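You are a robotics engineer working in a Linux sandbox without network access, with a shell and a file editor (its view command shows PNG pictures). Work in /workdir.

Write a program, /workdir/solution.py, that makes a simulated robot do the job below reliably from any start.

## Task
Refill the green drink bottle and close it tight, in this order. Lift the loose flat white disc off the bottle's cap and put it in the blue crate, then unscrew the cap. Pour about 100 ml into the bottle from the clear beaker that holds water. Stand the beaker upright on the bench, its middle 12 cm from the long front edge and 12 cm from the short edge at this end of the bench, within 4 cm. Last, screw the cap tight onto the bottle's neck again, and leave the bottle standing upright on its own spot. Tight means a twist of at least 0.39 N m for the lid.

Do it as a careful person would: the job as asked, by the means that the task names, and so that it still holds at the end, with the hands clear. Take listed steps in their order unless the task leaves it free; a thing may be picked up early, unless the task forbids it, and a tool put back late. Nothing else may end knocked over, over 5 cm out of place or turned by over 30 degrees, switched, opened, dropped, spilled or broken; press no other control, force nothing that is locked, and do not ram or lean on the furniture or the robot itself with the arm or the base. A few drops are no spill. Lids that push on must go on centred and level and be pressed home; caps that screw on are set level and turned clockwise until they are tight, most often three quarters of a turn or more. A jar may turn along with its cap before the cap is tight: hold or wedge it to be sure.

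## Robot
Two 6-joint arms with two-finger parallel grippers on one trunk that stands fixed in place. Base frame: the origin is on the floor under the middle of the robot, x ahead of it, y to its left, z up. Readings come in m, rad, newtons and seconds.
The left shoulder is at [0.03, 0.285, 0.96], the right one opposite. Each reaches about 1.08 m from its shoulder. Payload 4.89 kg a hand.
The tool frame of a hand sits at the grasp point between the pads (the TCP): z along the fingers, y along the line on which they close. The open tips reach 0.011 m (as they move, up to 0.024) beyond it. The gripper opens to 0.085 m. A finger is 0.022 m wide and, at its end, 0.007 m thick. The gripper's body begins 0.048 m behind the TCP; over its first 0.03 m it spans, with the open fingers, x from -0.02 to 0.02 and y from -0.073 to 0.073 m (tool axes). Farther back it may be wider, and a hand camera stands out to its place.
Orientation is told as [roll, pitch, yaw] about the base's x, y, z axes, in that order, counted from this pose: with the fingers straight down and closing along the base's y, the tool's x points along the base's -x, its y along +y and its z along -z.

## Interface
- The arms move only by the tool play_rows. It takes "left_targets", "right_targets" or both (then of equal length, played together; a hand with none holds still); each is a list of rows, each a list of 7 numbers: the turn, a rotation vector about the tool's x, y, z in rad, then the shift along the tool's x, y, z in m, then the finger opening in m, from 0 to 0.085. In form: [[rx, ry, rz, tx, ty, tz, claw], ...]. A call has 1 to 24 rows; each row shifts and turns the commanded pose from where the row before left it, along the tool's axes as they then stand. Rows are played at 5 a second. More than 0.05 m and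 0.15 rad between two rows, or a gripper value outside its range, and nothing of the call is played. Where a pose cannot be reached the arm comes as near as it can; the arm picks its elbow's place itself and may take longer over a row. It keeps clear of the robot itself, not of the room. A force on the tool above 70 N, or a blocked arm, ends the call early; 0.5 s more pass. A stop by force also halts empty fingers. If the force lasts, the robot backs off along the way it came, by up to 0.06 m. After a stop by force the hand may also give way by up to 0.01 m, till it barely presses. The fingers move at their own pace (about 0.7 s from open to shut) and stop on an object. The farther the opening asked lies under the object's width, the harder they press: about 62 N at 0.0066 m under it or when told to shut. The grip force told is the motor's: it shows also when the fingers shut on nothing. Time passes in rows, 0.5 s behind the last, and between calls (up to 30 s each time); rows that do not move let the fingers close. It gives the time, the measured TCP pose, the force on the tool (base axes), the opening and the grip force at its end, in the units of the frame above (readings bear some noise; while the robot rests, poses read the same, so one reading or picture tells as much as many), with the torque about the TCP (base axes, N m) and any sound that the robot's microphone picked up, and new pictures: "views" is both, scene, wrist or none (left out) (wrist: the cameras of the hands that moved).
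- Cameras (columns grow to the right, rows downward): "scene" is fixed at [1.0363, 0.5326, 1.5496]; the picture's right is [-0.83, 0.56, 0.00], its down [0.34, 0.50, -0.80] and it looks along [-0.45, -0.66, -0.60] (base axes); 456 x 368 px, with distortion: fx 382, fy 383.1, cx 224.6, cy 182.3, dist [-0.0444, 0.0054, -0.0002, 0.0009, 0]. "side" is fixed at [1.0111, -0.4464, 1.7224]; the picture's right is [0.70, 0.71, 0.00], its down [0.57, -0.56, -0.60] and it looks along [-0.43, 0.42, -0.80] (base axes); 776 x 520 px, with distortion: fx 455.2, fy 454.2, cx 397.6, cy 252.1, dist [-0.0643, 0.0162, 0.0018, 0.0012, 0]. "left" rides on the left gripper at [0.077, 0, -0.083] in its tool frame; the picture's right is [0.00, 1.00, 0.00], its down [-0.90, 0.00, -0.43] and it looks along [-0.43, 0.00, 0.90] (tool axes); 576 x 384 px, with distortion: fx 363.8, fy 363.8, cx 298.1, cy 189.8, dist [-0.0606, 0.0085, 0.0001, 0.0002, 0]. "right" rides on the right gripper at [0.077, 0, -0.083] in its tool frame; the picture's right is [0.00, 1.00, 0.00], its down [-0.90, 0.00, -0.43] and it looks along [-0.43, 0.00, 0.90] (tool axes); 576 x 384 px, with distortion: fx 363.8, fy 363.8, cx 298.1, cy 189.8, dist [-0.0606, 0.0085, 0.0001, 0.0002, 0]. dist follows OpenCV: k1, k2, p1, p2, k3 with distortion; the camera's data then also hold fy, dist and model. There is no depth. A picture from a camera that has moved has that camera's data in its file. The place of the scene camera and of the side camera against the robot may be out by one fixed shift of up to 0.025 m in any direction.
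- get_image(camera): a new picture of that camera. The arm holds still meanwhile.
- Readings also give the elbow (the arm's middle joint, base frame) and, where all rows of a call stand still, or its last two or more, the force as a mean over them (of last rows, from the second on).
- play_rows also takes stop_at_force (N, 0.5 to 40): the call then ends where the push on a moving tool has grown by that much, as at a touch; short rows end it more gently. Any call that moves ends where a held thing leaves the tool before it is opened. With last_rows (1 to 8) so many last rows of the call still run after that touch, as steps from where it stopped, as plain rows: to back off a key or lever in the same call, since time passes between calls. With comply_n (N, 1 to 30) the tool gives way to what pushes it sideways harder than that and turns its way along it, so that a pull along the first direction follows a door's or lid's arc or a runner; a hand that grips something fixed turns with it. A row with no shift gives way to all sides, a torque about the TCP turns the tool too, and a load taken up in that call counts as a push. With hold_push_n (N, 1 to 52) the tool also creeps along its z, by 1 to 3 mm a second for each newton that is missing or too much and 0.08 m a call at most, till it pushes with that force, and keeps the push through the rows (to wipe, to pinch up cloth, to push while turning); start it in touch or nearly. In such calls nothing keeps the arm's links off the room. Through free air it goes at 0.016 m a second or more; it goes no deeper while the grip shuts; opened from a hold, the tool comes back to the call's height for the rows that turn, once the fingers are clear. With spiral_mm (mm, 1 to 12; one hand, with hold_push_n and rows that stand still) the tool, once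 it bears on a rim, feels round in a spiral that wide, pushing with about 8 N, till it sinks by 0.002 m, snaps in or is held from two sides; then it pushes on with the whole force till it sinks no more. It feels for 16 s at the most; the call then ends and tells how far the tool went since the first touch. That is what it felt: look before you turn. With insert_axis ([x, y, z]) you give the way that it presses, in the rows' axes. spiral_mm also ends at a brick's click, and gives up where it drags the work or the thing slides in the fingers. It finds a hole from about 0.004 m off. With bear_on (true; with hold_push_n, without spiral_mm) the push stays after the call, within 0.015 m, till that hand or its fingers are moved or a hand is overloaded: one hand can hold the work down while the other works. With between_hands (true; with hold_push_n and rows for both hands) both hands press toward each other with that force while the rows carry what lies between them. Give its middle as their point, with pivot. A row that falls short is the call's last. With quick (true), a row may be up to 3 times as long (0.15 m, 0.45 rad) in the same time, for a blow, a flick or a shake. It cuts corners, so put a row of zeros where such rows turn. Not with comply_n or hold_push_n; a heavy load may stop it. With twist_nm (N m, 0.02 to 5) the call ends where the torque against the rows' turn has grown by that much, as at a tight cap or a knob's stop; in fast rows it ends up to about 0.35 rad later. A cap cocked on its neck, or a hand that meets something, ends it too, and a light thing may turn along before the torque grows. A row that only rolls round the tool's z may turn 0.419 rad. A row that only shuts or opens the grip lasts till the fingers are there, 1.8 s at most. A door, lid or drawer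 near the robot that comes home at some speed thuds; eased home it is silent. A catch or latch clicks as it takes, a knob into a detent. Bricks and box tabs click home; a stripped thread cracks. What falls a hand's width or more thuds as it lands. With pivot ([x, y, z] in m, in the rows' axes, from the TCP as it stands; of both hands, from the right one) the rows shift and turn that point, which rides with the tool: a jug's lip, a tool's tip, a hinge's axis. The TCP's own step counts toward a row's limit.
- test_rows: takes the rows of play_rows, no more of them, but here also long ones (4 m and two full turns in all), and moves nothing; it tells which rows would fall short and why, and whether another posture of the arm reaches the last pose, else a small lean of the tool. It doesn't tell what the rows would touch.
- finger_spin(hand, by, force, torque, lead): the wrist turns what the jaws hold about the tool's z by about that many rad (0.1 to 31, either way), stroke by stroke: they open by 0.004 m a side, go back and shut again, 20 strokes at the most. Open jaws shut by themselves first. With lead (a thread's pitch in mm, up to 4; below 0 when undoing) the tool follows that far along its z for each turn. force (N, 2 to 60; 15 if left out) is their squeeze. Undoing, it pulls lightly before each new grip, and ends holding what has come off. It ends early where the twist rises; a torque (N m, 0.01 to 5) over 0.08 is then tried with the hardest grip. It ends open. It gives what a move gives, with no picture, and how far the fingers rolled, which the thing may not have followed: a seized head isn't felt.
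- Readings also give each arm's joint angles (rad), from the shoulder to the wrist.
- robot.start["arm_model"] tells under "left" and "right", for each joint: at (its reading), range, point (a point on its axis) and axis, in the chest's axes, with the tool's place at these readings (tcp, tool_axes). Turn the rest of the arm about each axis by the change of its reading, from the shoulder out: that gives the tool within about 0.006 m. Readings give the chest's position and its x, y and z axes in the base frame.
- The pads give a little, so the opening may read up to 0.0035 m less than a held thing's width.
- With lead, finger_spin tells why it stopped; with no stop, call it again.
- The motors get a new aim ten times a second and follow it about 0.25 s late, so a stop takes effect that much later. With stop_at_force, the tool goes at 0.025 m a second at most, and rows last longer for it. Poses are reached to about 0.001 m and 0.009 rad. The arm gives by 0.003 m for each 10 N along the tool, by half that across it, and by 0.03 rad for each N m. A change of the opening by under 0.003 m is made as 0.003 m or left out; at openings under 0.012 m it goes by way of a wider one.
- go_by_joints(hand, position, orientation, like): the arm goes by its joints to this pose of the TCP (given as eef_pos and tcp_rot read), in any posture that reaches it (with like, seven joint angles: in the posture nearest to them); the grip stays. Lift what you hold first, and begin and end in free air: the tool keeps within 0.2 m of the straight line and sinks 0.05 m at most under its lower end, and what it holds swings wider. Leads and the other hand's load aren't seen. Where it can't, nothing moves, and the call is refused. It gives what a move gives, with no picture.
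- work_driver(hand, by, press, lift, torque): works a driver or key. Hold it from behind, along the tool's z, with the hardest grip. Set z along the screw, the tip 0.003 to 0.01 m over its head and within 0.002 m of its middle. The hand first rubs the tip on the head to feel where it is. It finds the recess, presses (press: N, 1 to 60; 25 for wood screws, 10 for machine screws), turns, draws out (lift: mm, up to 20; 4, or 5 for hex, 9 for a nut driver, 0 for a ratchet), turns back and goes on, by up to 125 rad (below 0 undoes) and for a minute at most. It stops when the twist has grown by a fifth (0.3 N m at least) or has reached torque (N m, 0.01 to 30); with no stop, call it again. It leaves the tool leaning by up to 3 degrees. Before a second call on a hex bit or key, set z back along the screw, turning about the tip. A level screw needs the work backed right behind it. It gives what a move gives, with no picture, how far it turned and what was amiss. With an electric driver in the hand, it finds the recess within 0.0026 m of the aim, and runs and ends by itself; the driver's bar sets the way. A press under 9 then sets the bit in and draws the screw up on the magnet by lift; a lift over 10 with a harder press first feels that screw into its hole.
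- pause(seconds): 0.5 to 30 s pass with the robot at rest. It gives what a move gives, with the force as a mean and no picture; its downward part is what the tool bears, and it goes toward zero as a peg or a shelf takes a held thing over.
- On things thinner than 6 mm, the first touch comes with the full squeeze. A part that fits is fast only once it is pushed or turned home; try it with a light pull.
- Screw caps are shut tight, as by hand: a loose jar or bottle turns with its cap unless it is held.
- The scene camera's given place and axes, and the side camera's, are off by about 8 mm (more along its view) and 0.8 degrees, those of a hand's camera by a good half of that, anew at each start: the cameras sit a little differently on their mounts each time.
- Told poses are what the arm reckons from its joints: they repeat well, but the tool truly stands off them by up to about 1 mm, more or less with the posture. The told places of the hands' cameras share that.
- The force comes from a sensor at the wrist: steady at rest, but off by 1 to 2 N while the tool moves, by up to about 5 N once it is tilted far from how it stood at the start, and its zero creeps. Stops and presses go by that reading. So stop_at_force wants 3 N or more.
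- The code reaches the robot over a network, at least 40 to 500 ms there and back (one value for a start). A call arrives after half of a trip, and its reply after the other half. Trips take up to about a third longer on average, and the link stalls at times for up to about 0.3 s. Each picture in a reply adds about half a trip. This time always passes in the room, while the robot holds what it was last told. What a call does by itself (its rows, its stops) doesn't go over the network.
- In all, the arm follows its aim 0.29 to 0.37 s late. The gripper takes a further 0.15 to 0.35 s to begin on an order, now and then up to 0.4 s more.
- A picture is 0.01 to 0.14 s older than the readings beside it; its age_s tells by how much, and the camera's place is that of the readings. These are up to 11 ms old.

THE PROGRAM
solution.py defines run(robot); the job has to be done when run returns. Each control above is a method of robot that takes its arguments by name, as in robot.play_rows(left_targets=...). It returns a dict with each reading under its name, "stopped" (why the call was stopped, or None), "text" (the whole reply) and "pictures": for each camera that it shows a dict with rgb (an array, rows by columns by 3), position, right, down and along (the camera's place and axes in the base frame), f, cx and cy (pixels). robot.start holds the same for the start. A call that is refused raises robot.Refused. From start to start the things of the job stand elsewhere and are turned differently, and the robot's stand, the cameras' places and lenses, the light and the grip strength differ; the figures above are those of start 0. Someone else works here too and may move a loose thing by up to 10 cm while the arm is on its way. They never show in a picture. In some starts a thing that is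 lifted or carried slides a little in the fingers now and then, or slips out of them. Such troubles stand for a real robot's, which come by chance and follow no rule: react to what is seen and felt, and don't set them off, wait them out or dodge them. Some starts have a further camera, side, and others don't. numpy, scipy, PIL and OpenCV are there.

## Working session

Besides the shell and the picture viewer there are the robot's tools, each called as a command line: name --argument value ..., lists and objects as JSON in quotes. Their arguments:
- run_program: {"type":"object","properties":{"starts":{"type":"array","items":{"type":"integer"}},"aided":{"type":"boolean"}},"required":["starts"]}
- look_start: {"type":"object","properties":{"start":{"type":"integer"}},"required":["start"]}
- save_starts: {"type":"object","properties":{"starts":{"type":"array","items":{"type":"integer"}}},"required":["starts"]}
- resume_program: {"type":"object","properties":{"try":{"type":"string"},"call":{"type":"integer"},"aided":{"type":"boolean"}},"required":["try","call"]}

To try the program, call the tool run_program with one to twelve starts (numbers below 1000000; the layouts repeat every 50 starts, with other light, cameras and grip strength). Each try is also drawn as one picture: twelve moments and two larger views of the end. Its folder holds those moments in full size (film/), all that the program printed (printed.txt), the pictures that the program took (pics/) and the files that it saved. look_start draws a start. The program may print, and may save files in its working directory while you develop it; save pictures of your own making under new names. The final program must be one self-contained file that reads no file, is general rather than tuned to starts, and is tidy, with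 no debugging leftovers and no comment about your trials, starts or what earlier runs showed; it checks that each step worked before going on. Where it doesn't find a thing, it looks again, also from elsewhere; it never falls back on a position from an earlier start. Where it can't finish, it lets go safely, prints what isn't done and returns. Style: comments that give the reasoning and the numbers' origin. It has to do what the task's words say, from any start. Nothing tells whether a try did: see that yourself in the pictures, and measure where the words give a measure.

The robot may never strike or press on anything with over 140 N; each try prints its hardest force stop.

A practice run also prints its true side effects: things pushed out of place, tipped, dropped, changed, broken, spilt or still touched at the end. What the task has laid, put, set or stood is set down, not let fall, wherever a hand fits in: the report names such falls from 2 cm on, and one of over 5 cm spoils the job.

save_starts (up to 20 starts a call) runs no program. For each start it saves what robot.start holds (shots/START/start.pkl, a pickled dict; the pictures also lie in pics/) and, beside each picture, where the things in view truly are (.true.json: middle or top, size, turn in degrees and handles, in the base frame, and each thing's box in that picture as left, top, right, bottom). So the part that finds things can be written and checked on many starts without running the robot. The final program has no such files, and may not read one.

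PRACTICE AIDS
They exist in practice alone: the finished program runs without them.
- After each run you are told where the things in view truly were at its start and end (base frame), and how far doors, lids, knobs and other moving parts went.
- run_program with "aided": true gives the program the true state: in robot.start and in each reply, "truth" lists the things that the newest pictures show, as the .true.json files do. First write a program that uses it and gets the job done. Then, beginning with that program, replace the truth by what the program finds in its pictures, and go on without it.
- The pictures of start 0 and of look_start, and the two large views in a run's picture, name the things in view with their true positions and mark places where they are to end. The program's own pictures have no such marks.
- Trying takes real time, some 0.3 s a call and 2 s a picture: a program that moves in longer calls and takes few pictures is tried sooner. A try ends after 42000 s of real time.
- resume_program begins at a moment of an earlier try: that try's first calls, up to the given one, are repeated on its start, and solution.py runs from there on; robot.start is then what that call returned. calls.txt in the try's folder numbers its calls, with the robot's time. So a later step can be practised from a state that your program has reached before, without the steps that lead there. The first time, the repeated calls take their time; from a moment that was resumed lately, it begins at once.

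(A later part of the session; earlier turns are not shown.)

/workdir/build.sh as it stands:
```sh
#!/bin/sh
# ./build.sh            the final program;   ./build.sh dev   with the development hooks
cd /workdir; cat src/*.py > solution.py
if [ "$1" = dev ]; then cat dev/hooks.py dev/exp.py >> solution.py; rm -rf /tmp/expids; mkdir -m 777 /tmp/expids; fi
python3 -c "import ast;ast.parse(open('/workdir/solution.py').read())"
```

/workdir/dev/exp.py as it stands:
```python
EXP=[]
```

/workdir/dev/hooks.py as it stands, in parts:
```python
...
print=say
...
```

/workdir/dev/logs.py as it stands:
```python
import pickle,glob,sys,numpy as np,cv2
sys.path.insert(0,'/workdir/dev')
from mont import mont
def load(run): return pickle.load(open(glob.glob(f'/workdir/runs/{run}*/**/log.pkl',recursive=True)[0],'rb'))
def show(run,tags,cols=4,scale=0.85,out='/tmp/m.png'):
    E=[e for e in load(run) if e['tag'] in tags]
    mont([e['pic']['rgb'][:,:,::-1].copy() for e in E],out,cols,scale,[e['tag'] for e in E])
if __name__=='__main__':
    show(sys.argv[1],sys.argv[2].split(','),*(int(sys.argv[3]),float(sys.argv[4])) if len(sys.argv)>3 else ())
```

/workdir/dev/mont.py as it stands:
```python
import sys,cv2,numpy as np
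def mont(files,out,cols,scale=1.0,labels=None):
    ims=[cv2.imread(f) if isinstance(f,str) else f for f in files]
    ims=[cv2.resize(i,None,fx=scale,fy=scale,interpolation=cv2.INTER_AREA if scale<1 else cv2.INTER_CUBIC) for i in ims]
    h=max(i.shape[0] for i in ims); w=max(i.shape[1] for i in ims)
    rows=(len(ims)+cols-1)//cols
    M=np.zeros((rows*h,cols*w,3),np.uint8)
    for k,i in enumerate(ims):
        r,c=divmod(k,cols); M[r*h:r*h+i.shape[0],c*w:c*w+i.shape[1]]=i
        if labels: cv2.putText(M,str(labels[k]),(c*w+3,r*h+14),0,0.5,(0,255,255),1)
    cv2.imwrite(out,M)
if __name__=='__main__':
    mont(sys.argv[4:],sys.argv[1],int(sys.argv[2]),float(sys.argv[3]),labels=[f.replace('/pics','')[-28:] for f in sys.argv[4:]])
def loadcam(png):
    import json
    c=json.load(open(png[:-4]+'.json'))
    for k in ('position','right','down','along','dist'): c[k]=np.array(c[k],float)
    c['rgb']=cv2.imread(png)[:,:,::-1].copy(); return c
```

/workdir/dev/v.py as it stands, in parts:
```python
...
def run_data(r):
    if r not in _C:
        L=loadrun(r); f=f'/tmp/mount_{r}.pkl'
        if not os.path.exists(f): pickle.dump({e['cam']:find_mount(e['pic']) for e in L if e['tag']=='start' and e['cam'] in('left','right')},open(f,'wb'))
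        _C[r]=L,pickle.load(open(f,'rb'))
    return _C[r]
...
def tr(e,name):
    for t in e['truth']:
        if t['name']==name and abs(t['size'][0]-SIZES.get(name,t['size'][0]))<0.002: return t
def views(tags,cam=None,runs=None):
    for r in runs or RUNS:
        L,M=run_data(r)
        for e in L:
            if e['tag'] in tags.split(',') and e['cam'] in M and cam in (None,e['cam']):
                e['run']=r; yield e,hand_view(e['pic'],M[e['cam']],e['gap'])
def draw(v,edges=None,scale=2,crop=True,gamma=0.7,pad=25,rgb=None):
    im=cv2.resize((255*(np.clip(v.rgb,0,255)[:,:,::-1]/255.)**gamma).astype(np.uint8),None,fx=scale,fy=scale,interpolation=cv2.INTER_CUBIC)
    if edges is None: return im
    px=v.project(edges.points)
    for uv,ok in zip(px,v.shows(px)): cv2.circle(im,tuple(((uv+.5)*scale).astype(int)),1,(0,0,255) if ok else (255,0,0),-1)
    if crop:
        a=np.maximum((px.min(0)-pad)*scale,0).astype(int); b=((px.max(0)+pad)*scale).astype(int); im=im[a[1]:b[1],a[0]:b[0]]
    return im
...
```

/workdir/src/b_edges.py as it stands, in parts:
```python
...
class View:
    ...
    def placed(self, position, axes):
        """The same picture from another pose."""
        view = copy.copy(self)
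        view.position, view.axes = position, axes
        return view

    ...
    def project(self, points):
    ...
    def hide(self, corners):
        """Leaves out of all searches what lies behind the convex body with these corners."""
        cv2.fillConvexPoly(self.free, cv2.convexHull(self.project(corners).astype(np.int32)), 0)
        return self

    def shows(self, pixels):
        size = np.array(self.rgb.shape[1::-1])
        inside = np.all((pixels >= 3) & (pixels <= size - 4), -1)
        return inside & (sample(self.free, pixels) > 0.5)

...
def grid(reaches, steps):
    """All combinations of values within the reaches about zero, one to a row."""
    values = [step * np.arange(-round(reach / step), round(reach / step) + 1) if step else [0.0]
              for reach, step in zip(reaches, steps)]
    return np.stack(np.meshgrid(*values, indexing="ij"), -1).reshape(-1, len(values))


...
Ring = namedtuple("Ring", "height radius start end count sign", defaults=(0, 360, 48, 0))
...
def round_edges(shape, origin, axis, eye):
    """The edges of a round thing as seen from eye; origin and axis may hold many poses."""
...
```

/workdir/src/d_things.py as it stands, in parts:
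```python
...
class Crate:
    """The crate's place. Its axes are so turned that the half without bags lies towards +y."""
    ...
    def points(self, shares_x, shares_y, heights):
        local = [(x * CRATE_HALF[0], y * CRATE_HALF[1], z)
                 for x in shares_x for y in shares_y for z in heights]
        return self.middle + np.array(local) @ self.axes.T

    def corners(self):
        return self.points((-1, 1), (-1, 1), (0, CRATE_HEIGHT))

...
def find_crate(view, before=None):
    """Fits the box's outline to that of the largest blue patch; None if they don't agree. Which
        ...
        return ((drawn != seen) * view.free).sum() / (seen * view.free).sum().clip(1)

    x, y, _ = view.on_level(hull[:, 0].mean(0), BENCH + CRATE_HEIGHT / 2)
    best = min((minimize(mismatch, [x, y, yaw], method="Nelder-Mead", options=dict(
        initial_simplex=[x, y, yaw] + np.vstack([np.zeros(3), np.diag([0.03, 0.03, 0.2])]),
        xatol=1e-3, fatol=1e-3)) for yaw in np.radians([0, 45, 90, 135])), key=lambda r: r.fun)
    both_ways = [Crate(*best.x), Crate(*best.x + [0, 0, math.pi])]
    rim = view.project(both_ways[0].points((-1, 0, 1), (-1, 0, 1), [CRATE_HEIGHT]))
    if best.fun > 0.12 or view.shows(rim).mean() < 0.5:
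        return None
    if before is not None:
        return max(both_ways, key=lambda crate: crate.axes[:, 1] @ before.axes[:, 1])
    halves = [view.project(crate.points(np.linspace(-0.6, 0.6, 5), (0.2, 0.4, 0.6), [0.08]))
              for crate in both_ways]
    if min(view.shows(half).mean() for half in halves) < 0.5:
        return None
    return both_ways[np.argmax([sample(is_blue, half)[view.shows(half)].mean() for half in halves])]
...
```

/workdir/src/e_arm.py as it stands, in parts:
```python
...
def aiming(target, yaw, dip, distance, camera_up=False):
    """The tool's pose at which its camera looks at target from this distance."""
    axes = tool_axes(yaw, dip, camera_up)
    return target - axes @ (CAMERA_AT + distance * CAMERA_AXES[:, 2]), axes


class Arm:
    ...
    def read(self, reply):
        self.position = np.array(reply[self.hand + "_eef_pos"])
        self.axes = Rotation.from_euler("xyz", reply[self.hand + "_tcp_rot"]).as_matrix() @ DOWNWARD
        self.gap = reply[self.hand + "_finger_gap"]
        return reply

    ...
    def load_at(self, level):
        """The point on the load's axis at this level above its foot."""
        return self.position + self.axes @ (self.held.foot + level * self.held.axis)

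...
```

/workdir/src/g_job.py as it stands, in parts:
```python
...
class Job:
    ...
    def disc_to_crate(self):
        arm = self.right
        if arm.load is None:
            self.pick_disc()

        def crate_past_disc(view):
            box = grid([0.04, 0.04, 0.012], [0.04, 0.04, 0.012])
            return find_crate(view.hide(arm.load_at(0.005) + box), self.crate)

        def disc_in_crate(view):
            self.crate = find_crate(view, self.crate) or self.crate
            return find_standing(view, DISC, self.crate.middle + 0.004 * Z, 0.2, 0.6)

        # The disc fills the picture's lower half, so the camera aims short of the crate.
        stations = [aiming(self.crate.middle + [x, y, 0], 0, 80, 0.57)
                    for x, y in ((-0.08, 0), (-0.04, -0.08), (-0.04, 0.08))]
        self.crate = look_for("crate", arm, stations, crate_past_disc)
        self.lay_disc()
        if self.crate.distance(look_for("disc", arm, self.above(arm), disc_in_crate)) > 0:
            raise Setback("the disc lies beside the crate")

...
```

run_program --starts '[4,5,7,8,9,11]' --aided true

```text
start 4: the program ran to its end; ended at 65 s after 37 calls; force stops 0; side effects: none; picture: runs/020_start4/film.png
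truly, at the start (base frame, m): plastic lid middle [0.96, -0.064, 1.014], turned -90.0 degrees; sample crate middle [0.732, -0.109, 0.83], turned 11.0 degrees; drink bottle middle [0.96, -0.064, 0.892], turned -35.0 degrees; beaker middle [0.898, 0.252, 0.841], turned 12.0 degrees; lab bench middle [1.027, -1.565, 0.39], turned -90.0 degrees
truly, at the end (base frame, m): plastic lid middle [0.771, -0.16, 0.789], turned -104.0 degrees; sample crate middle [0.732, -0.109, 0.83], turned 11.0 degrees; drink bottle middle [0.96, -0.064, 0.892], turned -35.0 degrees; beaker middle [0.898, 0.252, 0.841], turned 12.0 degrees; lab bench middle [1.027, -1.565, 0.39], turned -90.0 degrees; lid middle [0.96, -0.064, 1.0], turned -35.0 degrees; sample bag middle [0.701, -0.039, 0.845], turned 101.0 degrees; sample bag middle [0.758, -0.027, 0.836], turned 101.0 degrees; sample bag middle [0.734, -0.02, 0.842], turned 101.0 degrees; sample bag middle [0.723, -0.028, 0.837], turned 101.0 degrees; sample bag middle [0.665, -0.04, 0.848], turned 101.0 degrees; sample bag middle [0.686, -0.029, 0.841], turned 101.0 degrees; sample bag middle [0.652, -0.048, 0.845], turned 101.0 degrees; silica gel packet middle [0.904, -0.362, 0.783], turned -84.0 degrees; test order form middle [0.824, -0.41, 0.78], its own corners [[0.794, -0.514, 0.78], [0.912, -0.473, 0.78], [0.854, -0.306, 0.78], [0.736, -0.347, 0.78]], 100% lying open; lid middle [1.102, -0.247, 0.86], turned -90.0 degrees
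  39.5 Stopped: the crate is nowhere to be seen.
  39.5 Not done: put the disc in the crate; unscrew the cap; pour the water; stand the beaker at its goal; screw the cap tight; stand the bottle on its spot.

start 5: the program ran to its end; ended at 66 s after 37 calls; force stops 0; side effects: none; picture: runs/020_start5/film.png
truly, at the start (base frame, m): plastic lid middle [0.91, -0.065, 1.014], turned -90.0 degrees; sample crate middle [0.623, -0.151, 0.83], turned -84.0 degrees; drink bottle middle [0.91, -0.065, 0.892], turned -35.0 degrees; beaker middle [0.832, 0.248, 0.841], turned -136.0 degrees; lab bench middle [0.977, -1.565, 0.39], turned -90.0 degrees
truly, at the end (base frame, m): plastic lid middle [0.561, -0.127, 0.789], turned -18.0 degrees; sample crate middle [0.623, -0.151, 0.83], turned -84.0 degrees; drink bottle middle [0.91, -0.065, 0.892], turned -35.0 degrees; beaker middle [0.832, 0.248, 0.841], turned -136.0 degrees; lab bench middle [0.977, -1.565, 0.39], turned -90.0 degrees; sample bag middle [0.696, -0.127, 0.845], turned 6.0 degrees; sample bag middle [0.698, -0.09, 0.848], turned 6.0 degrees; sample bag middle [0.69, -0.077, 0.845], turned 6.0 degrees; sample bag middle [0.706, -0.112, 0.841], turned 6.0 degrees; sample bag middle [0.704, -0.149, 0.837], turned 6.0 degrees; sample bag middle [0.711, -0.16, 0.842], turned 6.0 degrees; sample bag middle [0.702, -0.184, 0.836], turned 6.0 degrees; lid middle [0.91, -0.065, 1.0], turned -35.0 degrees; sample bag middle [0.588, -0.442, 0.783], turned 2.0 degrees; sample bag middle [0.661, -0.445, 0.783], turned 2.0 degrees; test order form middle [0.774, -0.41, 0.78], its own corners [[0.743, -0.514, 0.78], [0.862, -0.473, 0.78], [0.804, -0.307, 0.78], [0.686, -0.347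, 0.78]], 100% lying open
  40.0 Stopped: the crate is nowhere to be seen.
  40.0 Not done: put the disc in the crate; unscrew the cap; pour the water; stand the beaker at its goal; screw the cap tight; stand the bottle on its spot.

start 7: the program ran to its end; ended at 65 s after 37 calls; force stops 0; side effects: none; picture: runs/020_start7/film.png
truly, at the start (base frame, m): plastic lid middle [0.91, -0.065, 1.014], turned -90.0 degrees; sample crate middle [0.688, -0.089, 0.83], turned -96.0 degrees; drink bottle middle [0.91, -0.065, 0.892], turned -35.0 degrees; beaker middle [0.861, 0.242, 0.841], turned -145.0 degrees; lab bench middle [0.977, -1.565, 0.39], turned -90.0 degrees
truly, at the end (base frame, m): plastic lid middle [0.634, -0.055, 0.789], turned -33.0 degrees; sample crate middle [0.688, -0.089, 0.83], turned -96.0 degrees; drink bottle middle [0.91, -0.065, 0.892], turned -35.0 degrees; beaker middle [0.861, 0.242, 0.841], turned -145.0 degrees; lab bench middle [0.977, -1.565, 0.39], turned -90.0 degrees; sample bag middle [0.764, -0.08, 0.845], turned -6.0 degrees; sample bag middle [0.774, -0.045, 0.848], turned -6.0 degrees; sample bag middle [0.769, -0.031, 0.845], turned -6.0 degrees; sample bag middle [0.778, -0.068, 0.841], turned -6.0 degrees; sample bag middle [0.768, -0.104, 0.837], turned -6.0 degrees; sample bag middle [0.773, -0.117, 0.842], turned -6.0 degrees; sample bag middle [0.758, -0.138, 0.836], turned -6.0 degrees; lid middle [0.91, -0.065, 1.0], turned -35.0 degrees; drinking glass middle [0.889, 0.121, 0.838], turned -90.0 degrees
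  39.5 Stopped: the crate is nowhere to be seen.
  39.5 Not done: put the disc in the crate; unscrew the cap; pour the water; stand the beaker at its goal; screw the cap tight; stand the bottle on its spot.

start 8: the program ran to its end; ended at 64 s after 37 calls; force stops 0; side effects: none; picture: runs/020_start8/film.png
truly, at the start (base frame, m): plastic lid middle [0.96, -0.065, 1.014], turned -90.0 degrees; sample crate middle [0.721, -0.171, 0.83], turned -99.0 degrees; drink bottle middle [0.96, -0.065, 0.892], turned -35.0 degrees; beaker middle [0.783, 0.193, 0.841], turned -162.0 degrees; lab bench middle [1.027, -1.565, 0.39], turned -90.0 degrees
truly, at the end (base frame, m): plastic lid middle [0.67, -0.134, 0.789], turned -35.0 degrees; sample crate middle [0.721, -0.171, 0.83], turned -99.0 degrees; drink bottle middle [0.96, -0.065, 0.892], turned -35.0 degrees; beaker middle [0.783, 0.193, 0.841], turned -162.0 degrees; lab bench middle [1.027, -1.565, 0.39], turned -90.0 degrees; sample bag middle [0.798, -0.166, 0.845], turned -9.0 degrees; sample bag middle [0.809, -0.132, 0.848], turned -9.0 degrees; sample bag middle [0.805, -0.117, 0.845], turned -9.0 degrees; sample bag middle [0.812, -0.155, 0.841], turned -9.0 degrees; sample bag middle [0.8, -0.191, 0.837], turned -9.0 degrees; sample bag middle [0.804, -0.203, 0.842], turned -9.0 degrees; sample bag middle [0.789, -0.224, 0.836], turned -9.0 degrees; lid middle [0.96, -0.065, 1.0], turned -35.0 degrees; sample bag middle [0.638, -0.442, 0.783], turned 2.0 degrees; test order form middle [0.824, -0.41, 0.78], its own corners [[0.793, -0.514, 0.78], [0.912, -0.473, 0.78], [0.854, -0.307, 0.78], [0.736, -0.347, 0.78]], 100% lying open; sample bag middle [0.711, -0.445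, 0.783], turned 2.0 degrees
  38.8 Stopped: the crate is nowhere to be seen.
  38.8 Not done: put the disc in the crate; unscrew the cap; pour the water; stand the beaker at its goal; screw the cap tight; stand the bottle on its spot.

start 9: the program ran to its end; ended at 60 s after 37 calls; force stops 0; side effects: none; picture: runs/020_start9/film.png
truly, at the start (base frame, m): plastic lid middle [0.91, -0.115, 1.014], turned -90.0 degrees; sample crate middle [0.671, -0.221, 0.83], turned -99.0 degrees; drink bottle middle [0.91, -0.115, 0.892], turned -35.0 degrees; beaker middle [0.623, -0.007, 0.841], turned -180.0 degrees; lab bench middle [0.977, -1.615, 0.39], turned -90.0 degrees
truly, at the end (base frame, m): plastic lid middle [0.616, -0.184, 0.789], turned -35.0 degrees; sample crate middle [0.671, -0.221, 0.83], turned -99.0 degrees; drink bottle middle [0.91, -0.115, 0.892], turned -35.0 degrees; beaker middle [0.623, -0.007, 0.841], turned -180.0 degrees; lab bench middle [0.977, -1.615, 0.39], turned -90.0 degrees; sample bag middle [0.748, -0.216, 0.845], turned -9.0 degrees; sample bag middle [0.759, -0.182, 0.848], turned -9.0 degrees; sample bag middle [0.755, -0.167, 0.845], turned -9.0 degrees; sample bag middle [0.762, -0.205, 0.841], turned -9.0 degrees; sample bag middle [0.75, -0.241, 0.837], turned -9.0 degrees; sample bag middle [0.754, -0.253, 0.842], turned -9.0 degrees; sample bag middle [0.739, -0.274, 0.836], turned -9.0 degrees; lid middle [0.91, -0.115, 1.0], turned -35.0 degrees; sample bag middle [0.588, -0.492, 0.783], turned 2.0 degrees; sample bag middle [0.661, -0.495, 0.783], turned 2.0 degrees; test order form middle [0.774, -0.46, 0.78], its own corners [[0.743, -0.564, 0.78], [0.862, -0.523, 0.78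], [0.804, -0.357, 0.78], [0.686, -0.397, 0.78]], 100% lying open
  36.7 Stopped: the crate is nowhere to be seen.
  36.7 Not done: put the disc in the crate; unscrew the cap; pour the water; stand the beaker at its goal; screw the cap tight; stand the bottle on its spot.

start 11: the program ran to its end; ended at 61 s after 37 calls; force stops 0; side effects: none; picture: runs/020_start11/film.png
truly, at the start (base frame, m): plastic lid middle [0.91, -0.065, 1.014], turned -90.0 degrees; sample crate middle [0.671, -0.171, 0.83], turned -99.0 degrees; drink bottle middle [0.91, -0.065, 0.892], turned -35.0 degrees; beaker middle [0.659, 0.269, 0.841], turned -147.0 degrees; lab bench middle [0.977, -1.565, 0.39], turned -90.0 degrees
truly, at the end (base frame, m): plastic lid middle [0.619, -0.138, 0.789], turned -36.0 degrees; sample crate middle [0.671, -0.171, 0.83], turned -99.0 degrees; drink bottle middle [0.91, -0.065, 0.892], turned -35.0 degrees; beaker middle [0.659, 0.269, 0.841], turned -147.0 degrees; lab bench middle [0.977, -1.565, 0.39], turned -90.0 degrees; sample bag middle [0.748, -0.166, 0.845], turned -9.0 degrees; sample bag middle [0.759, -0.132, 0.848], turned -9.0 degrees; sample bag middle [0.755, -0.117, 0.845], turned -9.0 degrees; sample bag middle [0.762, -0.155, 0.841], turned -9.0 degrees; sample bag middle [0.75, -0.191, 0.837], turned -9.0 degrees; sample bag middle [0.754, -0.203, 0.842], turned -9.0 degrees; sample bag middle [0.739, -0.224, 0.836], turned -9.0 degrees; lid middle [0.91, -0.065, 1.0], turned -35.0 degrees; sample bag middle [0.588, -0.442, 0.783], turned 2.0 degrees; sample bag middle [0.661, -0.445, 0.783], turned 2.0 degrees; test order form middle [0.774, -0.41, 0.78], its own corners [[0.743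, -0.514, 0.78], [0.862, -0.473, 0.78], [0.804, -0.307, 0.78], [0.686, -0.347, 0.78]], 100% lying open
  37.1 Stopped: the crate is nowhere to be seen.
  37.1 Not done: put the disc in the crate; unscrew the cap; pour the water; stand the beaker at its goal; screw the cap tight; stand the bottle on its spot.
```

```bash
cd /workdir && cat > /tmp/t6.py <<'E'
exec(open('/workdir/dev/v.py').read())
ims=[]
for e,v in views('disc_to_crate','right',['020_start4','020_start9']):
    c=tr(e,'sample crate'); held=e['held']; ctr=e['p']+e['R']@(held[0]+0.005*held[1])
    v.hide(ctr+grid([0.04, 0.04, 0.012], [0.04, 0.04, 0.012]))
    im=draw(v,scale=1); im[v.free<.5]//=2; ims.append(im)
mont(ims,'/tmp/m.png',3,0.8)
E
python3 /tmp/t6.py
```

```text
(no output)
```

View /tmp/m.png

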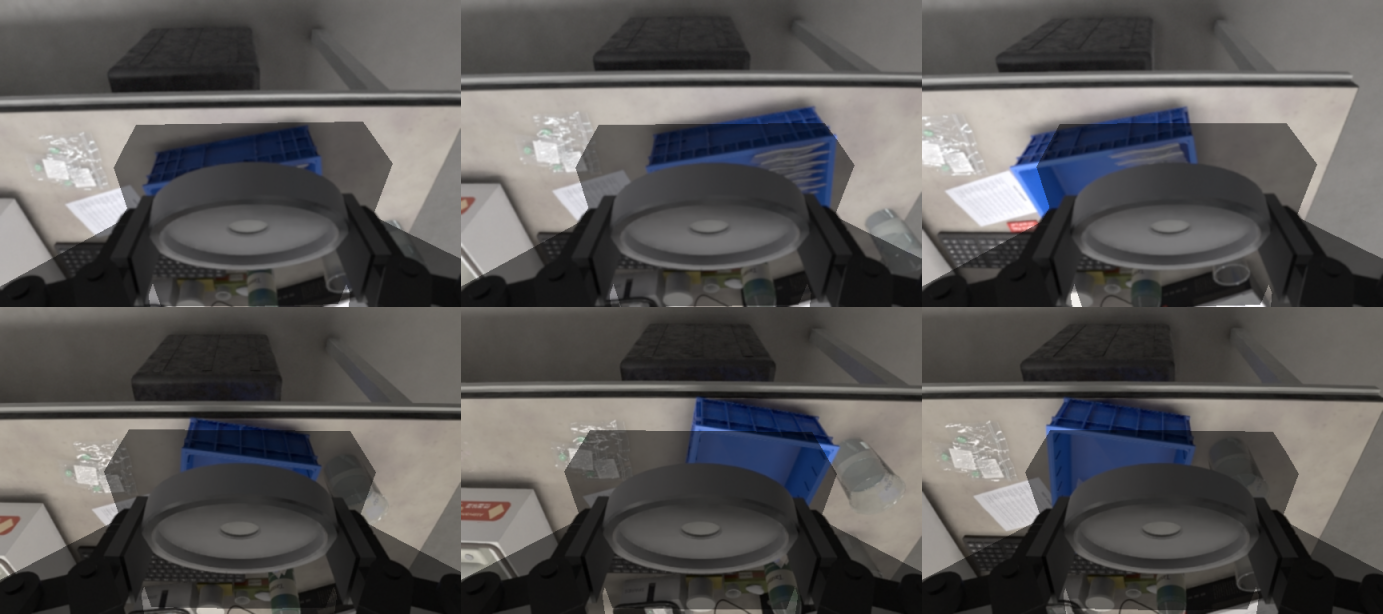

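```bash
cd /workdir && python3 - <<'E'
p='src/g_job.py'; s=open(p).read()
s=s.replace('''            box = grid([0.04, 0.04, 0.012], [0.04, 0.04, 0.012])
            return find_crate(view.hide(arm.load_at(0.005) + box), self.crate)
''','''            disc = round_edges([Ring(-0.002, 0.04), Ring(0.013, 0.04)], arm.load_at(0),
                               arm.axes @ arm.held.axis, view.position)
            return find_crate(view.hide(disc.points), self.crate)
''')
s=s.replace('''        # The disc fills the picture's lower half, so the camera aims short of the crate.
        stations = [aiming(self.crate.middle + [x, y, 0], 0, 80, 0.57)
                    for x, y in ((-0.08, 0), (-0.04, -0.08), (-0.04, 0.08))]''','''        # The disc hides the far half of what the camera sees, so it aims beyond the crate.
        stations = [aiming(self.crate.middle + [x, y, 0], 0, 72, 0.63)
                    for x, y in ((0.18, 0), (0.22, -0.08), (0.14, 0.08))]''')
open(p,'w').write(s)
E
cat > /tmp/t6.py <<'E'
exec(open('/workdir/dev/v.py').read()); exec(open('/workdir/src/e_arm.py').read())
ims=[]
for e,v in list(views('disc_to_crate','right',['020_start4','020_start9']))[::3]:
    c=tr(e,'sample crate'); held=e['held']; C=Crate(*c['centre'][:2],math.radians(c['yaw']))
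    for x,y in ((0.18, 0), (0.22, -0.08), (0.14, 0.08)):
        p,A=aiming(C.middle+[x,y,0],0,72,0.63); w=v.placed(p+A@v.in_tool.position,A@v.in_tool.axes)
        w.hide(round_edges([Ring(-0.002, 0.04), Ring(0.013, 0.04)],p+A@held[0],A@held[1],w.position).points)
        print(p,w.shows(w.project(C.points((-1,0,1),(-1,0,1),[.1]))).mean())
        im=draw(w,scale=1); im[w.free<.5]//=2; cv2.polylines(im,[cv2.convexHull(w.project(C.corners()).astype(np.int32))],True,(0,0,255)); ims.append(im)
mont(ims,'/tmp/m.png',3,0.6)
E
python3 /tmp/t6.py; ./build.sh dev
```

```text
[ 0.58 -0.11  1.18] 0.7777777777777778
[ 0.62 -0.19  1.18] 0.7777777777777778
[ 0.54 -0.03  1.18] 0.7777777777777778
[ 0.52 -0.22  1.18] 0.5555555555555556
[ 0.56 -0.3   1.18] 0.5555555555555556
[ 0.48 -0.14  1.18] 0.7777777777777778
```

View /tmp/m.png

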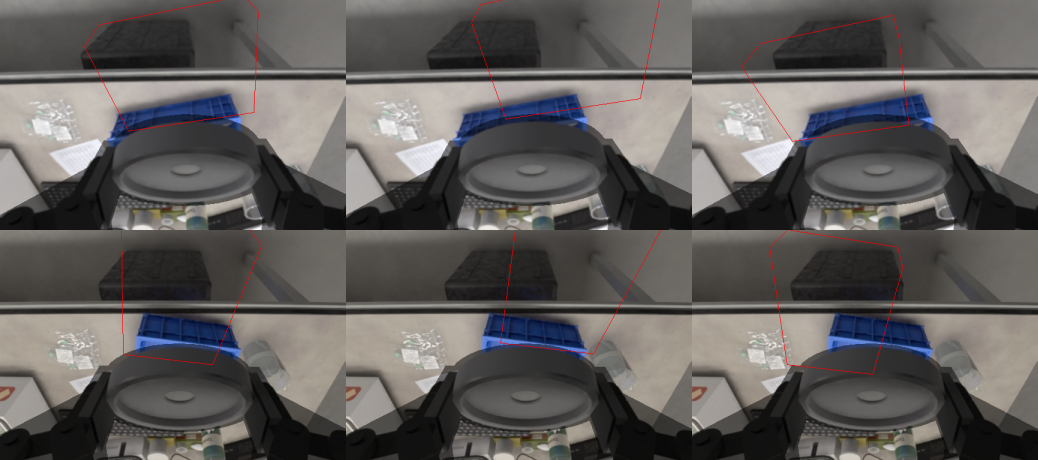

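```bash
cd /workdir && sed -i 's/0, 72, 0.63)/0, 72, 0.7)/; s/((0.18, 0), (0.22, -0.08), (0.14, 0.08))/((0.18, 0), (0.22, -0.08), (0.14, 0.04))/' src/g_job.py && sed -i 's/view.shows(rim).mean() < 0.5/view.shows(rim).mean() < 0.4/' src/d_things.py && ./build.sh dev
```

```text
(no output)
```

run_program --starts '[4,5,7,8,9,11]' --aided true

```text
start 4: the program ran to its end; ended at 348 s after 165 calls; force stops 0; side effects: none; picture: runs/021_start4/film.png
truly, at the start (base frame, m): plastic lid middle [0.96, -0.064, 1.014], turned -90.0 degrees; sample crate middle [0.732, -0.109, 0.83], turned 11.0 degrees; drink bottle middle [0.96, -0.064, 0.892], turned -35.0 degrees; beaker middle [0.898, 0.252, 0.841], turned 12.0 degrees; lab bench middle [1.027, -1.565, 0.39], turned -90.0 degrees
truly, at the end (base frame, m): plastic lid middle [0.769, -0.161, 0.789], turned -102.0 degrees; sample crate middle [0.732, -0.109, 0.83], turned 11.0 degrees; drink bottle middle [0.96, -0.066, 0.892], turned -38.0 degrees; beaker middle [0.67, 0.195, 0.841], turned 56.0 degrees; lab bench middle [1.027, -1.565, 0.39], turned -90.0 degrees; lid middle [0.96, -0.066, 1.0], turned 76.0 degrees; sample bag middle [0.701, -0.039, 0.845], turned 101.0 degrees; sample bag middle [0.758, -0.027, 0.836], turned 101.0 degrees; sample bag middle [0.734, -0.02, 0.842], turned 101.0 degrees; sample bag middle [0.723, -0.028, 0.837], turned 101.0 degrees; sample bag middle [0.665, -0.04, 0.848], turned 101.0 degrees; sample bag middle [0.686, -0.029, 0.841], turned 101.0 degrees; sample bag middle [0.652, -0.048, 0.845], turned 101.0 degrees; silica gel packet middle [0.904, -0.362, 0.783], turned -84.0 degrees; test order form middle [0.824, -0.41, 0.78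], its own corners [[0.794, -0.514, 0.78], [0.912, -0.473, 0.78], [0.854, -0.306, 0.78], [0.736, -0.347, 0.78]], 100% lying open; lid middle [1.102, -0.247, 0.86], turned -90.0 degrees
 210.6 POURED 108.1 of 100 water 338 onset 51.1

start 5: the program ran to its end; ended at 72 s after 40 calls; force stops 0; side effects: none; picture: runs/021_start5/film.png
truly, at the start (base frame, m): plastic lid middle [0.91, -0.065, 1.014], turned -90.0 degrees; sample crate middle [0.623, -0.151, 0.83], turned -84.0 degrees; drink bottle middle [0.91, -0.065, 0.892], turned -35.0 degrees; beaker middle [0.832, 0.248, 0.841], turned -136.0 degrees; lab bench middle [0.977, -1.565, 0.39], turned -90.0 degrees
truly, at the end (base frame, m): plastic lid middle [0.56, -0.129, 0.789], turned -19.0 degrees; sample crate middle [0.623, -0.151, 0.83], turned -84.0 degrees; drink bottle middle [0.91, -0.065, 0.892], turned -35.0 degrees; beaker middle [0.832, 0.248, 0.841], turned -136.0 degrees; lab bench middle [0.977, -1.565, 0.39], turned -90.0 degrees
  61.5 Stopped: it found no way there; nothing moved.
  61.5 Not done: unscrew the cap; pour the water; stand the beaker at its goal; screw the cap tight; stand the bottle on its spot.

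start 7: the program ran to its end; ended at 345 s after 173 calls; force stops 0; side effects: spilled 11 ml or g; something was spilt; picture: runs/021_start7/film.png
truly, at the start (base frame, m): plastic lid middle [0.91, -0.065, 1.014], turned -90.0 degrees; sample crate middle [0.688, -0.089, 0.83], turned -96.0 degrees; drink bottle middle [0.91, -0.065, 0.892], turned -35.0 degrees; beaker middle [0.861, 0.242, 0.841], turned -145.0 degrees; lab bench middle [0.977, -1.565, 0.39], turned -90.0 degrees
truly, at the end (base frame, m): plastic lid middle [0.631, -0.056, 0.789], turned -33.0 degrees; sample crate middle [0.688, -0.089, 0.83], turned -96.0 degrees; drink bottle middle [0.91, -0.063, 0.892], turned -40.0 degrees; beaker middle [0.62, 0.195, 0.841], turned -89.0 degrees; lab bench middle [0.977, -1.565, 0.39], turned -90.0 degrees; lid middle [0.91, -0.063, 1.0], turned 76.0 degrees; sample bag middle [0.773, -0.117, 0.842], turned -6.0 degrees; sample bag middle [0.758, -0.138, 0.836], turned -6.0 degrees; sample bag middle [0.768, -0.104, 0.837], turned -6.0 degrees; sample bag middle [0.764, -0.08, 0.845], turned -6.0 degrees; sample bag middle [0.778, -0.068, 0.841], turned -6.0 degrees; sample bag middle [0.774, -0.045, 0.848], turned -6.0 degrees; sample bag middle [0.769, -0.031, 0.845], turned -6.0 degrees; test order form middle [0.774, -0.41, 0.78], its own corners [[0.743, -0.514, 0.78], [0.862, -0.473, 0.78], [0.804, -0.307, 0.78], [0.686, -0.347, 0.78]], 100% lying open; lid middle [1.052, -0.247, 0.86], turned -90.0 degrees; monitor middle [1.134, -0.326, 1.035], turned -90.0 degrees
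 217.2 POURED 94.8 of 100 water 248 onset 59.8

start 8: the program ran to its end; ended at 169 s after 79 calls; force stops 0; side effects: drink/cap is still touched; picture: runs/021_start8/film.png
truly, at the start (base frame, m): plastic lid middle [0.96, -0.065, 1.014], turned -90.0 degrees; sample crate middle [0.721, -0.171, 0.83], turned -99.0 degrees; drink bottle middle [0.96, -0.065, 0.892], turned -35.0 degrees; beaker middle [0.783, 0.193, 0.841], turned -162.0 degrees; lab bench middle [1.027, -1.565, 0.39], turned -90.0 degrees
truly, at the end (base frame, m): plastic lid middle [0.667, -0.134, 0.789], turned -37.0 degrees; sample crate middle [0.721, -0.171, 0.83], turned -99.0 degrees; drink bottle middle [0.961, -0.066, 0.892], turned -38.0 degrees; beaker middle [0.783, 0.193, 0.841], turned -162.0 degrees; lab bench middle [1.027, -1.565, 0.39], turned -90.0 degrees; lid middle [0.799, 0.036, 1.096], turned -106.0 degrees; sample bag middle [0.797, -0.168, 0.844], turned -9.0 degrees; sample bag middle [0.809, -0.132, 0.848], turned -9.0 degrees; sample bag middle [0.804, -0.205, 0.842], turned -9.0 degrees; sample bag middle [0.812, -0.155, 0.841], turned -9.0 degrees; sample bag middle [0.805, -0.117, 0.845], turned -9.0 degrees; sample bag middle [0.8, -0.192, 0.837], turned -9.0 degrees; sample bag middle [0.788, -0.226, 0.835], turned -9.0 degrees; drinking glass middle [0.939, 0.121, 0.838], turned -90.0 degrees; silica gel packet middle [0.904, -0.362, 0.783], turned -84.0 degrees; test order form middle [0.824, -0.41, 0.78], its own corners [[0.793, -0.514, 0.78], [0.912, -0.473, 0.78], [0.854, -0.307, 0.78], [0.736, -0.347, 0.78]], 100% lying open
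 144.4 Trying again: the left arm can't reach [0.8 0.  1.1].
 145.4 Trying again: the left arm can't reach [0.8 0.  1.1].
 146.5 Trying again: the left arm can't reach [0.8 0.  1.1].
 147.5 Stopped: the left arm can't reach [0.8 0.  1.1].
 147.5 Not done: unscrew the cap; pour the water; stand the beaker at its goal; screw the cap tight; stand the bottle on its spot.
 148.5 While letting go: the left arm can't reach [0.8 0.  1.1].

start 9: the program ran to its end; ended at 309 s after 160 calls; force stops 0; side effects: none; picture: runs/021_start9/film.png
truly, at the start (base frame, m): plastic lid middle [0.91, -0.115, 1.014], turned -90.0 degrees; sample crate middle [0.671, -0.221, 0.83], turned -99.0 degrees; drink bottle middle [0.91, -0.115, 0.892], turned -35.0 degrees; beaker middle [0.623, -0.007, 0.841], turned -180.0 degrees; lab bench middle [0.977, -1.615, 0.39], turned -90.0 degrees
truly, at the end (base frame, m): plastic lid middle [0.615, -0.188, 0.789], turned -36.0 degrees; sample crate middle [0.671, -0.221, 0.83], turned -99.0 degrees; drink bottle middle [0.91, -0.115, 0.892], turned -39.0 degrees; beaker middle [0.618, 0.146, 0.841], turned -180.0 degrees; lab bench middle [0.977, -1.615, 0.39], turned -90.0 degrees; lid middle [0.91, -0.115, 1.0], turned 70.0 degrees; sample bag middle [0.748, -0.216, 0.845], turned -9.0 degrees; sample bag middle [0.759, -0.182, 0.848], turned -9.0 degrees; sample bag middle [0.754, -0.253, 0.842], turned -9.0 degrees; sample bag middle [0.762, -0.205, 0.841], turned -9.0 degrees; sample bag middle [0.75, -0.241, 0.837], turned -9.0 degrees; sample bag middle [0.755, -0.167, 0.845], turned -9.0 degrees; sample bag middle [0.739, -0.274, 0.836], turned -9.0 degrees; silica gel packet middle [0.854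, -0.412, 0.783], turned -84.0 degrees; test order form middle [0.774, -0.46, 0.78], its own corners [[0.743, -0.564, 0.78], [0.862, -0.523, 0.78], [0.804, -0.357, 0.78], [0.686, -0.397, 0.78]], 100% lying open; lid middle [1.052, -0.297, 0.86], turned -90.0 degrees
 199.9 POURED 120.3 of 100 water 311 onset 54.0

start 11: the program ran to its end; ended at 327 s after 162 calls; force stops 0; side effects: none; picture: runs/021_start11/film.png
truly, at the start (base frame, m): plastic lid middle [0.91, -0.065, 1.014], turned -90.0 degrees; sample crate middle [0.671, -0.171, 0.83], turned -99.0 degrees; drink bottle middle [0.91, -0.065, 0.892], turned -35.0 degrees; beaker middle [0.659, 0.269, 0.841], turned -147.0 degrees; lab bench middle [0.977, -1.565, 0.39], turned -90.0 degrees
truly, at the end (base frame, m): plastic lid middle [0.618, -0.131, 0.789], turned -36.0 degrees; sample crate middle [0.671, -0.171, 0.83], turned -99.0 degrees; drink bottle middle [0.911, -0.065, 0.892], turned -40.0 degrees; beaker middle [0.621, 0.196, 0.841], turned -147.0 degrees; lab bench middle [0.977, -1.565, 0.39], turned -90.0 degrees; lid middle [0.911, -0.065, 1.0], turned 78.0 degrees; sample bag middle [0.747, -0.168, 0.844], turned -9.0 degrees; sample bag middle [0.759, -0.132, 0.848], turned -9.0 degrees; sample bag middle [0.753, -0.205, 0.842], turned -9.0 degrees; sample bag middle [0.762, -0.155, 0.841], turned -9.0 degrees; sample bag middle [0.749, -0.192, 0.837], turned -9.0 degrees; sample bag middle [0.755, -0.117, 0.845], turned -9.0 degrees; sample bag middle [0.738, -0.226, 0.835], turned -9.0 degrees; silica gel packet middle [0.854, -0.362, 0.783], turned -84.0 degrees; test order form middle [0.774, -0.41, 0.78], its own corners [[0.743, -0.514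, 0.78], [0.862, -0.473, 0.78], [0.804, -0.307, 0.78], [0.686, -0.347, 0.78]], 100% lying open; lid middle [1.052, -0.247, 0.86], turned -90.0 degrees
 203.8 POURED 125.4 of 100 water 305 onset 54.7
 216.6 Not as asked: the bottle has got 125 ml.
```

```bash
cd /workdir; for s in 7 9 11; do echo == $s; grep -E 'held|POUR|seat_cap play|tighten|cap_lift|SOUND' runs/021_start$s/log.txt | cut -c1-190; done; python3 - <<'E'
exec(open('/workdir/dev/v.py').read())
ims=[]
for r in ('021_start4','021_start7','021_start9','021_start11'):
    L,M=run_data(r); E=[e for e in L if e['tag']=='pour'][-2:]
    for e in E: 
        im=(255*(e['pic']['rgb'][:,:,::-1]/255.)**.7).astype(np.uint8); ims.append(im)
mont(ims,'/tmp/m.png',4,0.8)
E
```

```text
== 7
  86.3    held unscrew/present_bottle bottle True 0.74 moved [-0.3 -0.4  2.1] [ 0.1 -0.2  0.3] err [ 0.2  0.3 -1. ] tilt 0.3 0
  86.3    cap_lift 0.4
 129.5    unscrew/<genexpr>/spin finger_spin {'hand': 'left', 'by': -12, 'force': 40, 'lead': -4} it has come off its thread and is still held p [ 580.5   99.9 1169.2] F [0.8, -0.3, -1.0] M 
 145.6    held lay_cap cap True 1.0 moved [-0.7 -0.2 -1.4] [-0.1 -0.8  0. ] err [0.8 0.  1. ] tilt 0.8 0
 148.1    held lay_cap cap True 1.0 moved [-0. -0.  0.] [-0. -0.  0.] err [1.1 0.1 0.5] tilt 0.3 1
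 186.5    held pour beaker True 0.8 moved [ 1.3 -0.5 -6.8] [-3.3 -1.   0. ] err [-0.   0.   0.3] tilt 24.3 25
 188.9    held pour beaker True 0.74 moved [ 0.  -0.1  0. ] [ 0.1 -0.1 -0. ] err [-0.6 -0.9  0.3] tilt 24.9 25
 196.4    held pour/present_bottle bottle True 0.71 moved [-1.  -0.1 -2.9] [ 0.1 -0.1  0.4] err [-0.8  0.9 -1.2] tilt 24.5 25
 198.3    held pour/present_bottle bottle True 0.74 moved [-0.  0. -0.] [ 0. -0.  0.] err [-0.7  0.3 -1.3] tilt 25.0 25
 203.9    held pour/stroke beaker True 0.73 moved [ 0.3 -0.4 -0.6] [-0.3  0.3  0. ] err [-0.3 -0.5  1.4] tilt 51.2 51
 217.2 POURED 94.8 of 100 water 248 onset 59.8
 236.9    held stand_beaker beaker True 0.86 moved [-1.7  1.  -1.9] [-0.7 -1.  -0. ] err [ 0.8  0.4 -2.8] tilt 1.4 1
 240.0    held stand_beaker beaker True 0.77 moved [-0.4  0.   0.7] [-0.2  0.   0. ] err [ 0.3 -0.1 -2.8] tilt 0.3 0
 277.4    held seat_cap/present_bottle bottle True 0.77 moved [-1.4 -0.1 -0.1] [0.5 0.2 1.7] err [ 0.4  0.6 -1.5] tilt 1.6 1
 280.3    held seat_cap/present_bottle bottle True 0.78 moved [ 0.  0. -0.] [0. 0. 0.] err [ 0.1  0.3 -1.5] tilt 0.2 0
 283.6    held seat_cap cap True 0.86 moved [ 0.4  0.3 -0.6] [-0.1  0.4  0. ] err [-0.8 -0.2  0.3] tilt 0.1 0
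 286.7    seat_cap play_rows {'stop_at_force': 4} stopped in row 4 (left hand): the force on the tool changed  p [ 580.3  101.8 1173.4] F [-0.1, -0.1, -0.1] M 0.0 
 292.8    seat_cap play_rows {'hold_push_n': 8, 'spiral_mm': 4} stopped in row 4 (left hand): it sank and bears again, or is p [ 578.7  101.  1162.5] F [0.5, -0.3, 1.9] M 0.01 
 297.0    seat_cap play_rows {'hold_push_n': 6, 'twist_nm': 0.15} None p [ 579.3  100.5 1158.8] F [2.0, -3.2, 5.2] M 0.04 
 312.7    tighten/tight/spin finger_spin {'hand': 'left', 'by': 8, 'force': 30, 'lead': 4, 'torque': 0.55} the twist at the wrist rose to the torque asked for p [ 579.5  100.4 1159. ] F [0.5
 315.9    tighten/tight play_rows {'twist_nm': 0.5} stopped in row 4 (left hand): the torque grew by the amount  p [ 579.8   99.9 1158.9] F [0.0, 0.0, -0.1] M 0.16 
 325.1    held tighten bottle True 0.74 moved [ 0.3  0.3 -0.4] [-0.  -0.2 -0.1] err [-0.9 -0.1  2.9] tilt 0.4 1
 325.1    cap_lift 0.2
 332.4    held stand_bottle bottle True 0.66 moved [ 0.1 -0.1 -0. ] [-0.   0.  -0.1] err [-0.7  0.  -1.2] tilt 0.3 0
== 9
  82.2    held unscrew/present_bottle bottle True 0.84 moved [-1.6  0.5  0.8] [-0.3 -0.1 -0.8] err [-0.3 -0.3 -0.6] tilt 0.9 1
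  84.7    held unscrew/present_bottle bottle True 0.84 moved [ 0.  0. -0.] [-0. -0. -0.] err [-0.3 -0.2 -0.3] tilt 0.2 0
  84.7    cap_lift 0.1
 128.1    unscrew/<genexpr>/spin finger_spin {'hand': 'left', 'by': -12, 'force': 40, 'lead': -4} it has come off its thread and is still held p [ 579.2   98.8 1170. ] F [0.4, -0.4, -0.8] M 
 142.4    held lay_cap cap True 1.0 moved [-0.4 -0.1 -0.3] [-1.  -0.6  0. ] err [-0.2  0.3  0.1] tilt 1.3 0
 144.5    held lay_cap cap True 1.02 moved [ 0. -0. -0.] [-0.1 -0.2  0. ] err [-0.1  0.1  0.6] tilt 0.1 1
 176.1    held pour beaker True 0.77 moved [-0.   0.6 -0.9] [0.2 0.1 0. ] err [-0.7 -0.8 -0.1] tilt 25.1 25
 182.6    held pour/present_bottle bottle True 0.86 moved [-0. -0.  0.] [-0.   0.1 -0.1] err [-0.5 -0.5 -0.2] tilt 25.4 25
 188.3    held pour/stroke beaker True 0.76 moved [ 0.  -0.1 -0.3] [-0.1  0.   0. ] err [-0.8 -0.   0.3] tilt 45.3 45
 199.9 POURED 120.3 of 100 water 311 onset 54.0
 216.8    held stand_beaker beaker True 0.81 moved [-0.5 -0.5  0.1] [-0.4 -0.6 -0.1] err [ 0.   0.1 -0.1] tilt 0.9 0
 251.5    held seat_cap/present_bottle bottle True 0.85 moved [-0. -0. -0.] [0.  0.1 0. ] err [-0.   0.1 -0.7] tilt 0.3 0
 253.7    held seat_cap cap True 0.95 moved [-0.   0.3 -5.8] [-0.5  0.6  0. ] err [0.1 0.6 0.5] tilt 1.2 0
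 254.9    held seat_cap cap True 0.95 moved [-0.2 -0.   0.2] [0.1 0.2 0. ] err [ 0.2 -0.2  1. ] tilt 0.4 1
 259.0    seat_cap play_rows {'stop_at_force': 4} stopped in row 6 (left hand): the force on the tool changed  p [ 580.7   98.9 1158.8] F [1.6, -0.4, -0.9] M 0.02 
 263.3    seat_cap play_rows {'hold_push_n': 6, 'twist_nm': 0.15} None p [ 580.4   98.9 1155.6] F [1.5, 1.3, 5.4] M 0.06 
 278.9    tighten/tight/spin finger_spin {'hand': 'left', 'by': 8, 'force': 30, 'lead': 4, 'torque': 0.55} the twist at the wrist rose to the torque asked for p [ 580.8   99.7 1156. ] F [0.4
 282.1    tighten/tight play_rows {'twist_nm': 0.5} stopped in row 4 (left hand): the torque grew by the amount  p [ 581.1   99.4 1156.1] F [-0.4, -0.5, -0.8] M 0.1 
 291.2    held tighten bottle True 0.83 moved [ 0.2 -0.1 -0.2] [0.1 0.1 0.2] err [-0.3  1.1  0.6] tilt 0.3 1
 291.2    cap_lift 0.1
 298.2    held stand_bottle bottle True 0.69 moved [-0.3  0.3  0.3] [ 0.  -0.   0.1] err [-0.5  0.3 -1. ] tilt 0.4 0
== 11
  82.9    held unscrew/present_bottle bottle True 0.95 moved [ 0.2 -0.1  1.3] [ 0.  -0.1  0.1] err [-1.4 -1.2 -0.2] tilt 0.2 0
  82.9    cap_lift -0.1
 126.0    unscrew/<genexpr>/spin finger_spin {'hand': 'left', 'by': -12, 'force': 40, 'lead': -4} it has come off its thread and is still held p [ 582.8  102.9 1170.8] F [0.3, 1.2, 0.3] M -0
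 141.7    held lay_cap cap True 1.0 moved [-0.2 -0.   1.1] [-1.2 -0.6  0. ] err [0.8 1.6 0.1] tilt 1.5 1
 143.0    held lay_cap cap True 1.0 moved [-0.   0.   0.1] [ 0.1  0.1 -0. ] err [ 0.8  1.4 -0.1] tilt 0.2 1
 177.0    held pour beaker True 0.86 moved [ 0.   0.6 -1.5] [ 0.4 -0.1 -0. ] err [0.2 1.2 0.5] tilt 24.6 25
 184.4    held pour/present_bottle bottle True 0.89 moved [-1.2 -0.1 -3.1] [ 0.2 -0.3  0.6] err [-1.2 -0.4 -0.3] tilt 24.6 25
 187.0    held pour/present_bottle bottle True 0.87 moved [-0. -0.  0.] [0.  0.1 0. ] err [-1.  -0.3 -0.6] tilt 25.2 25
 192.0    held pour/stroke beaker True 0.76 moved [ 0.  -0.  -0.1] [-0.1  0.1  0. ] err [ 0.9  1.5 -0.1] tilt 45.5 46
 203.8 POURED 125.4 of 100 water 305 onset 54.7
 221.7    held stand_beaker beaker True 0.75 moved [-0.6 -0.4  0.3] [-0.  -0.8 -0.1] err [ 0.3  1.4 -0.2] tilt 0.9 0
 258.2    held seat_cap/present_bottle bottle True 0.87 moved [-1.5 -0.   0.9] [0.3 0.1 1. ] err [-1.1 -0.4 -0.3] tilt 1.0 1
 260.3    held seat_cap cap True 0.95 moved [ 0.4  0.4 -0.5] [-0.4  0.7  0. ] err [0.5 1.8 0.3] tilt 1.0 0
 263.1    seat_cap play_rows {'stop_at_force': 4} stopped in row 5 (left hand): the force on the tool changed  p [ 580.3  101.6 1170.5] F [0.4, 0.2, 0.4] M -0.03 
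 272.8    seat_cap play_rows {'hold_push_n': 8, 'spiral_mm': 4} stopped in row 4 (left hand): it sank and bears again, or is p [ 582.8  103.5 1158.9] F [0.0, 1.2, 2.3] M 0.0 
 276.7    seat_cap play_rows {'hold_push_n': 6, 'twist_nm': 0.15} None p [ 583.1  102.4 1155.6] F [2.1, -1.5, 5.0] M 0.04 
 293.5    tighten/tight/spin finger_spin {'hand': 'left', 'by': 8, 'force': 30, 'lead': 4, 'torque': 0.55} the twist at the wrist rose to the torque asked for p [ 582.8  102.4 1155.2] F [-0.
 296.6    tighten/tight play_rows {'twist_nm': 0.5} stopped in row 4 (left hand): the torque grew by the amount  p [ 583.   102.3 1155.3] F [0.4, 0.4, 0.0] M -0.01 
 305.6    held tighten bottle True 0.87 moved [ 0.6  0.  -0.1] [ 0.  -0.5  0.1] err [-1.9 -0.7  4.3] tilt 0.9 1
 305.6    cap_lift 0.0
 312.3    held stand_bottle bottle True 0.76 moved [-0.6 -0.1  0.7] [0.5 0.5 1.9] err [-1.1 -0.3 -1.2] tilt 1.9 2
 314.2    held stand_bottle bottle True 0.72 moved [ 0.1  0.  -0.1] [-0.  -0.3 -0.1] err [-1.1 -0.6 -0.7] tilt 0.7 1
```

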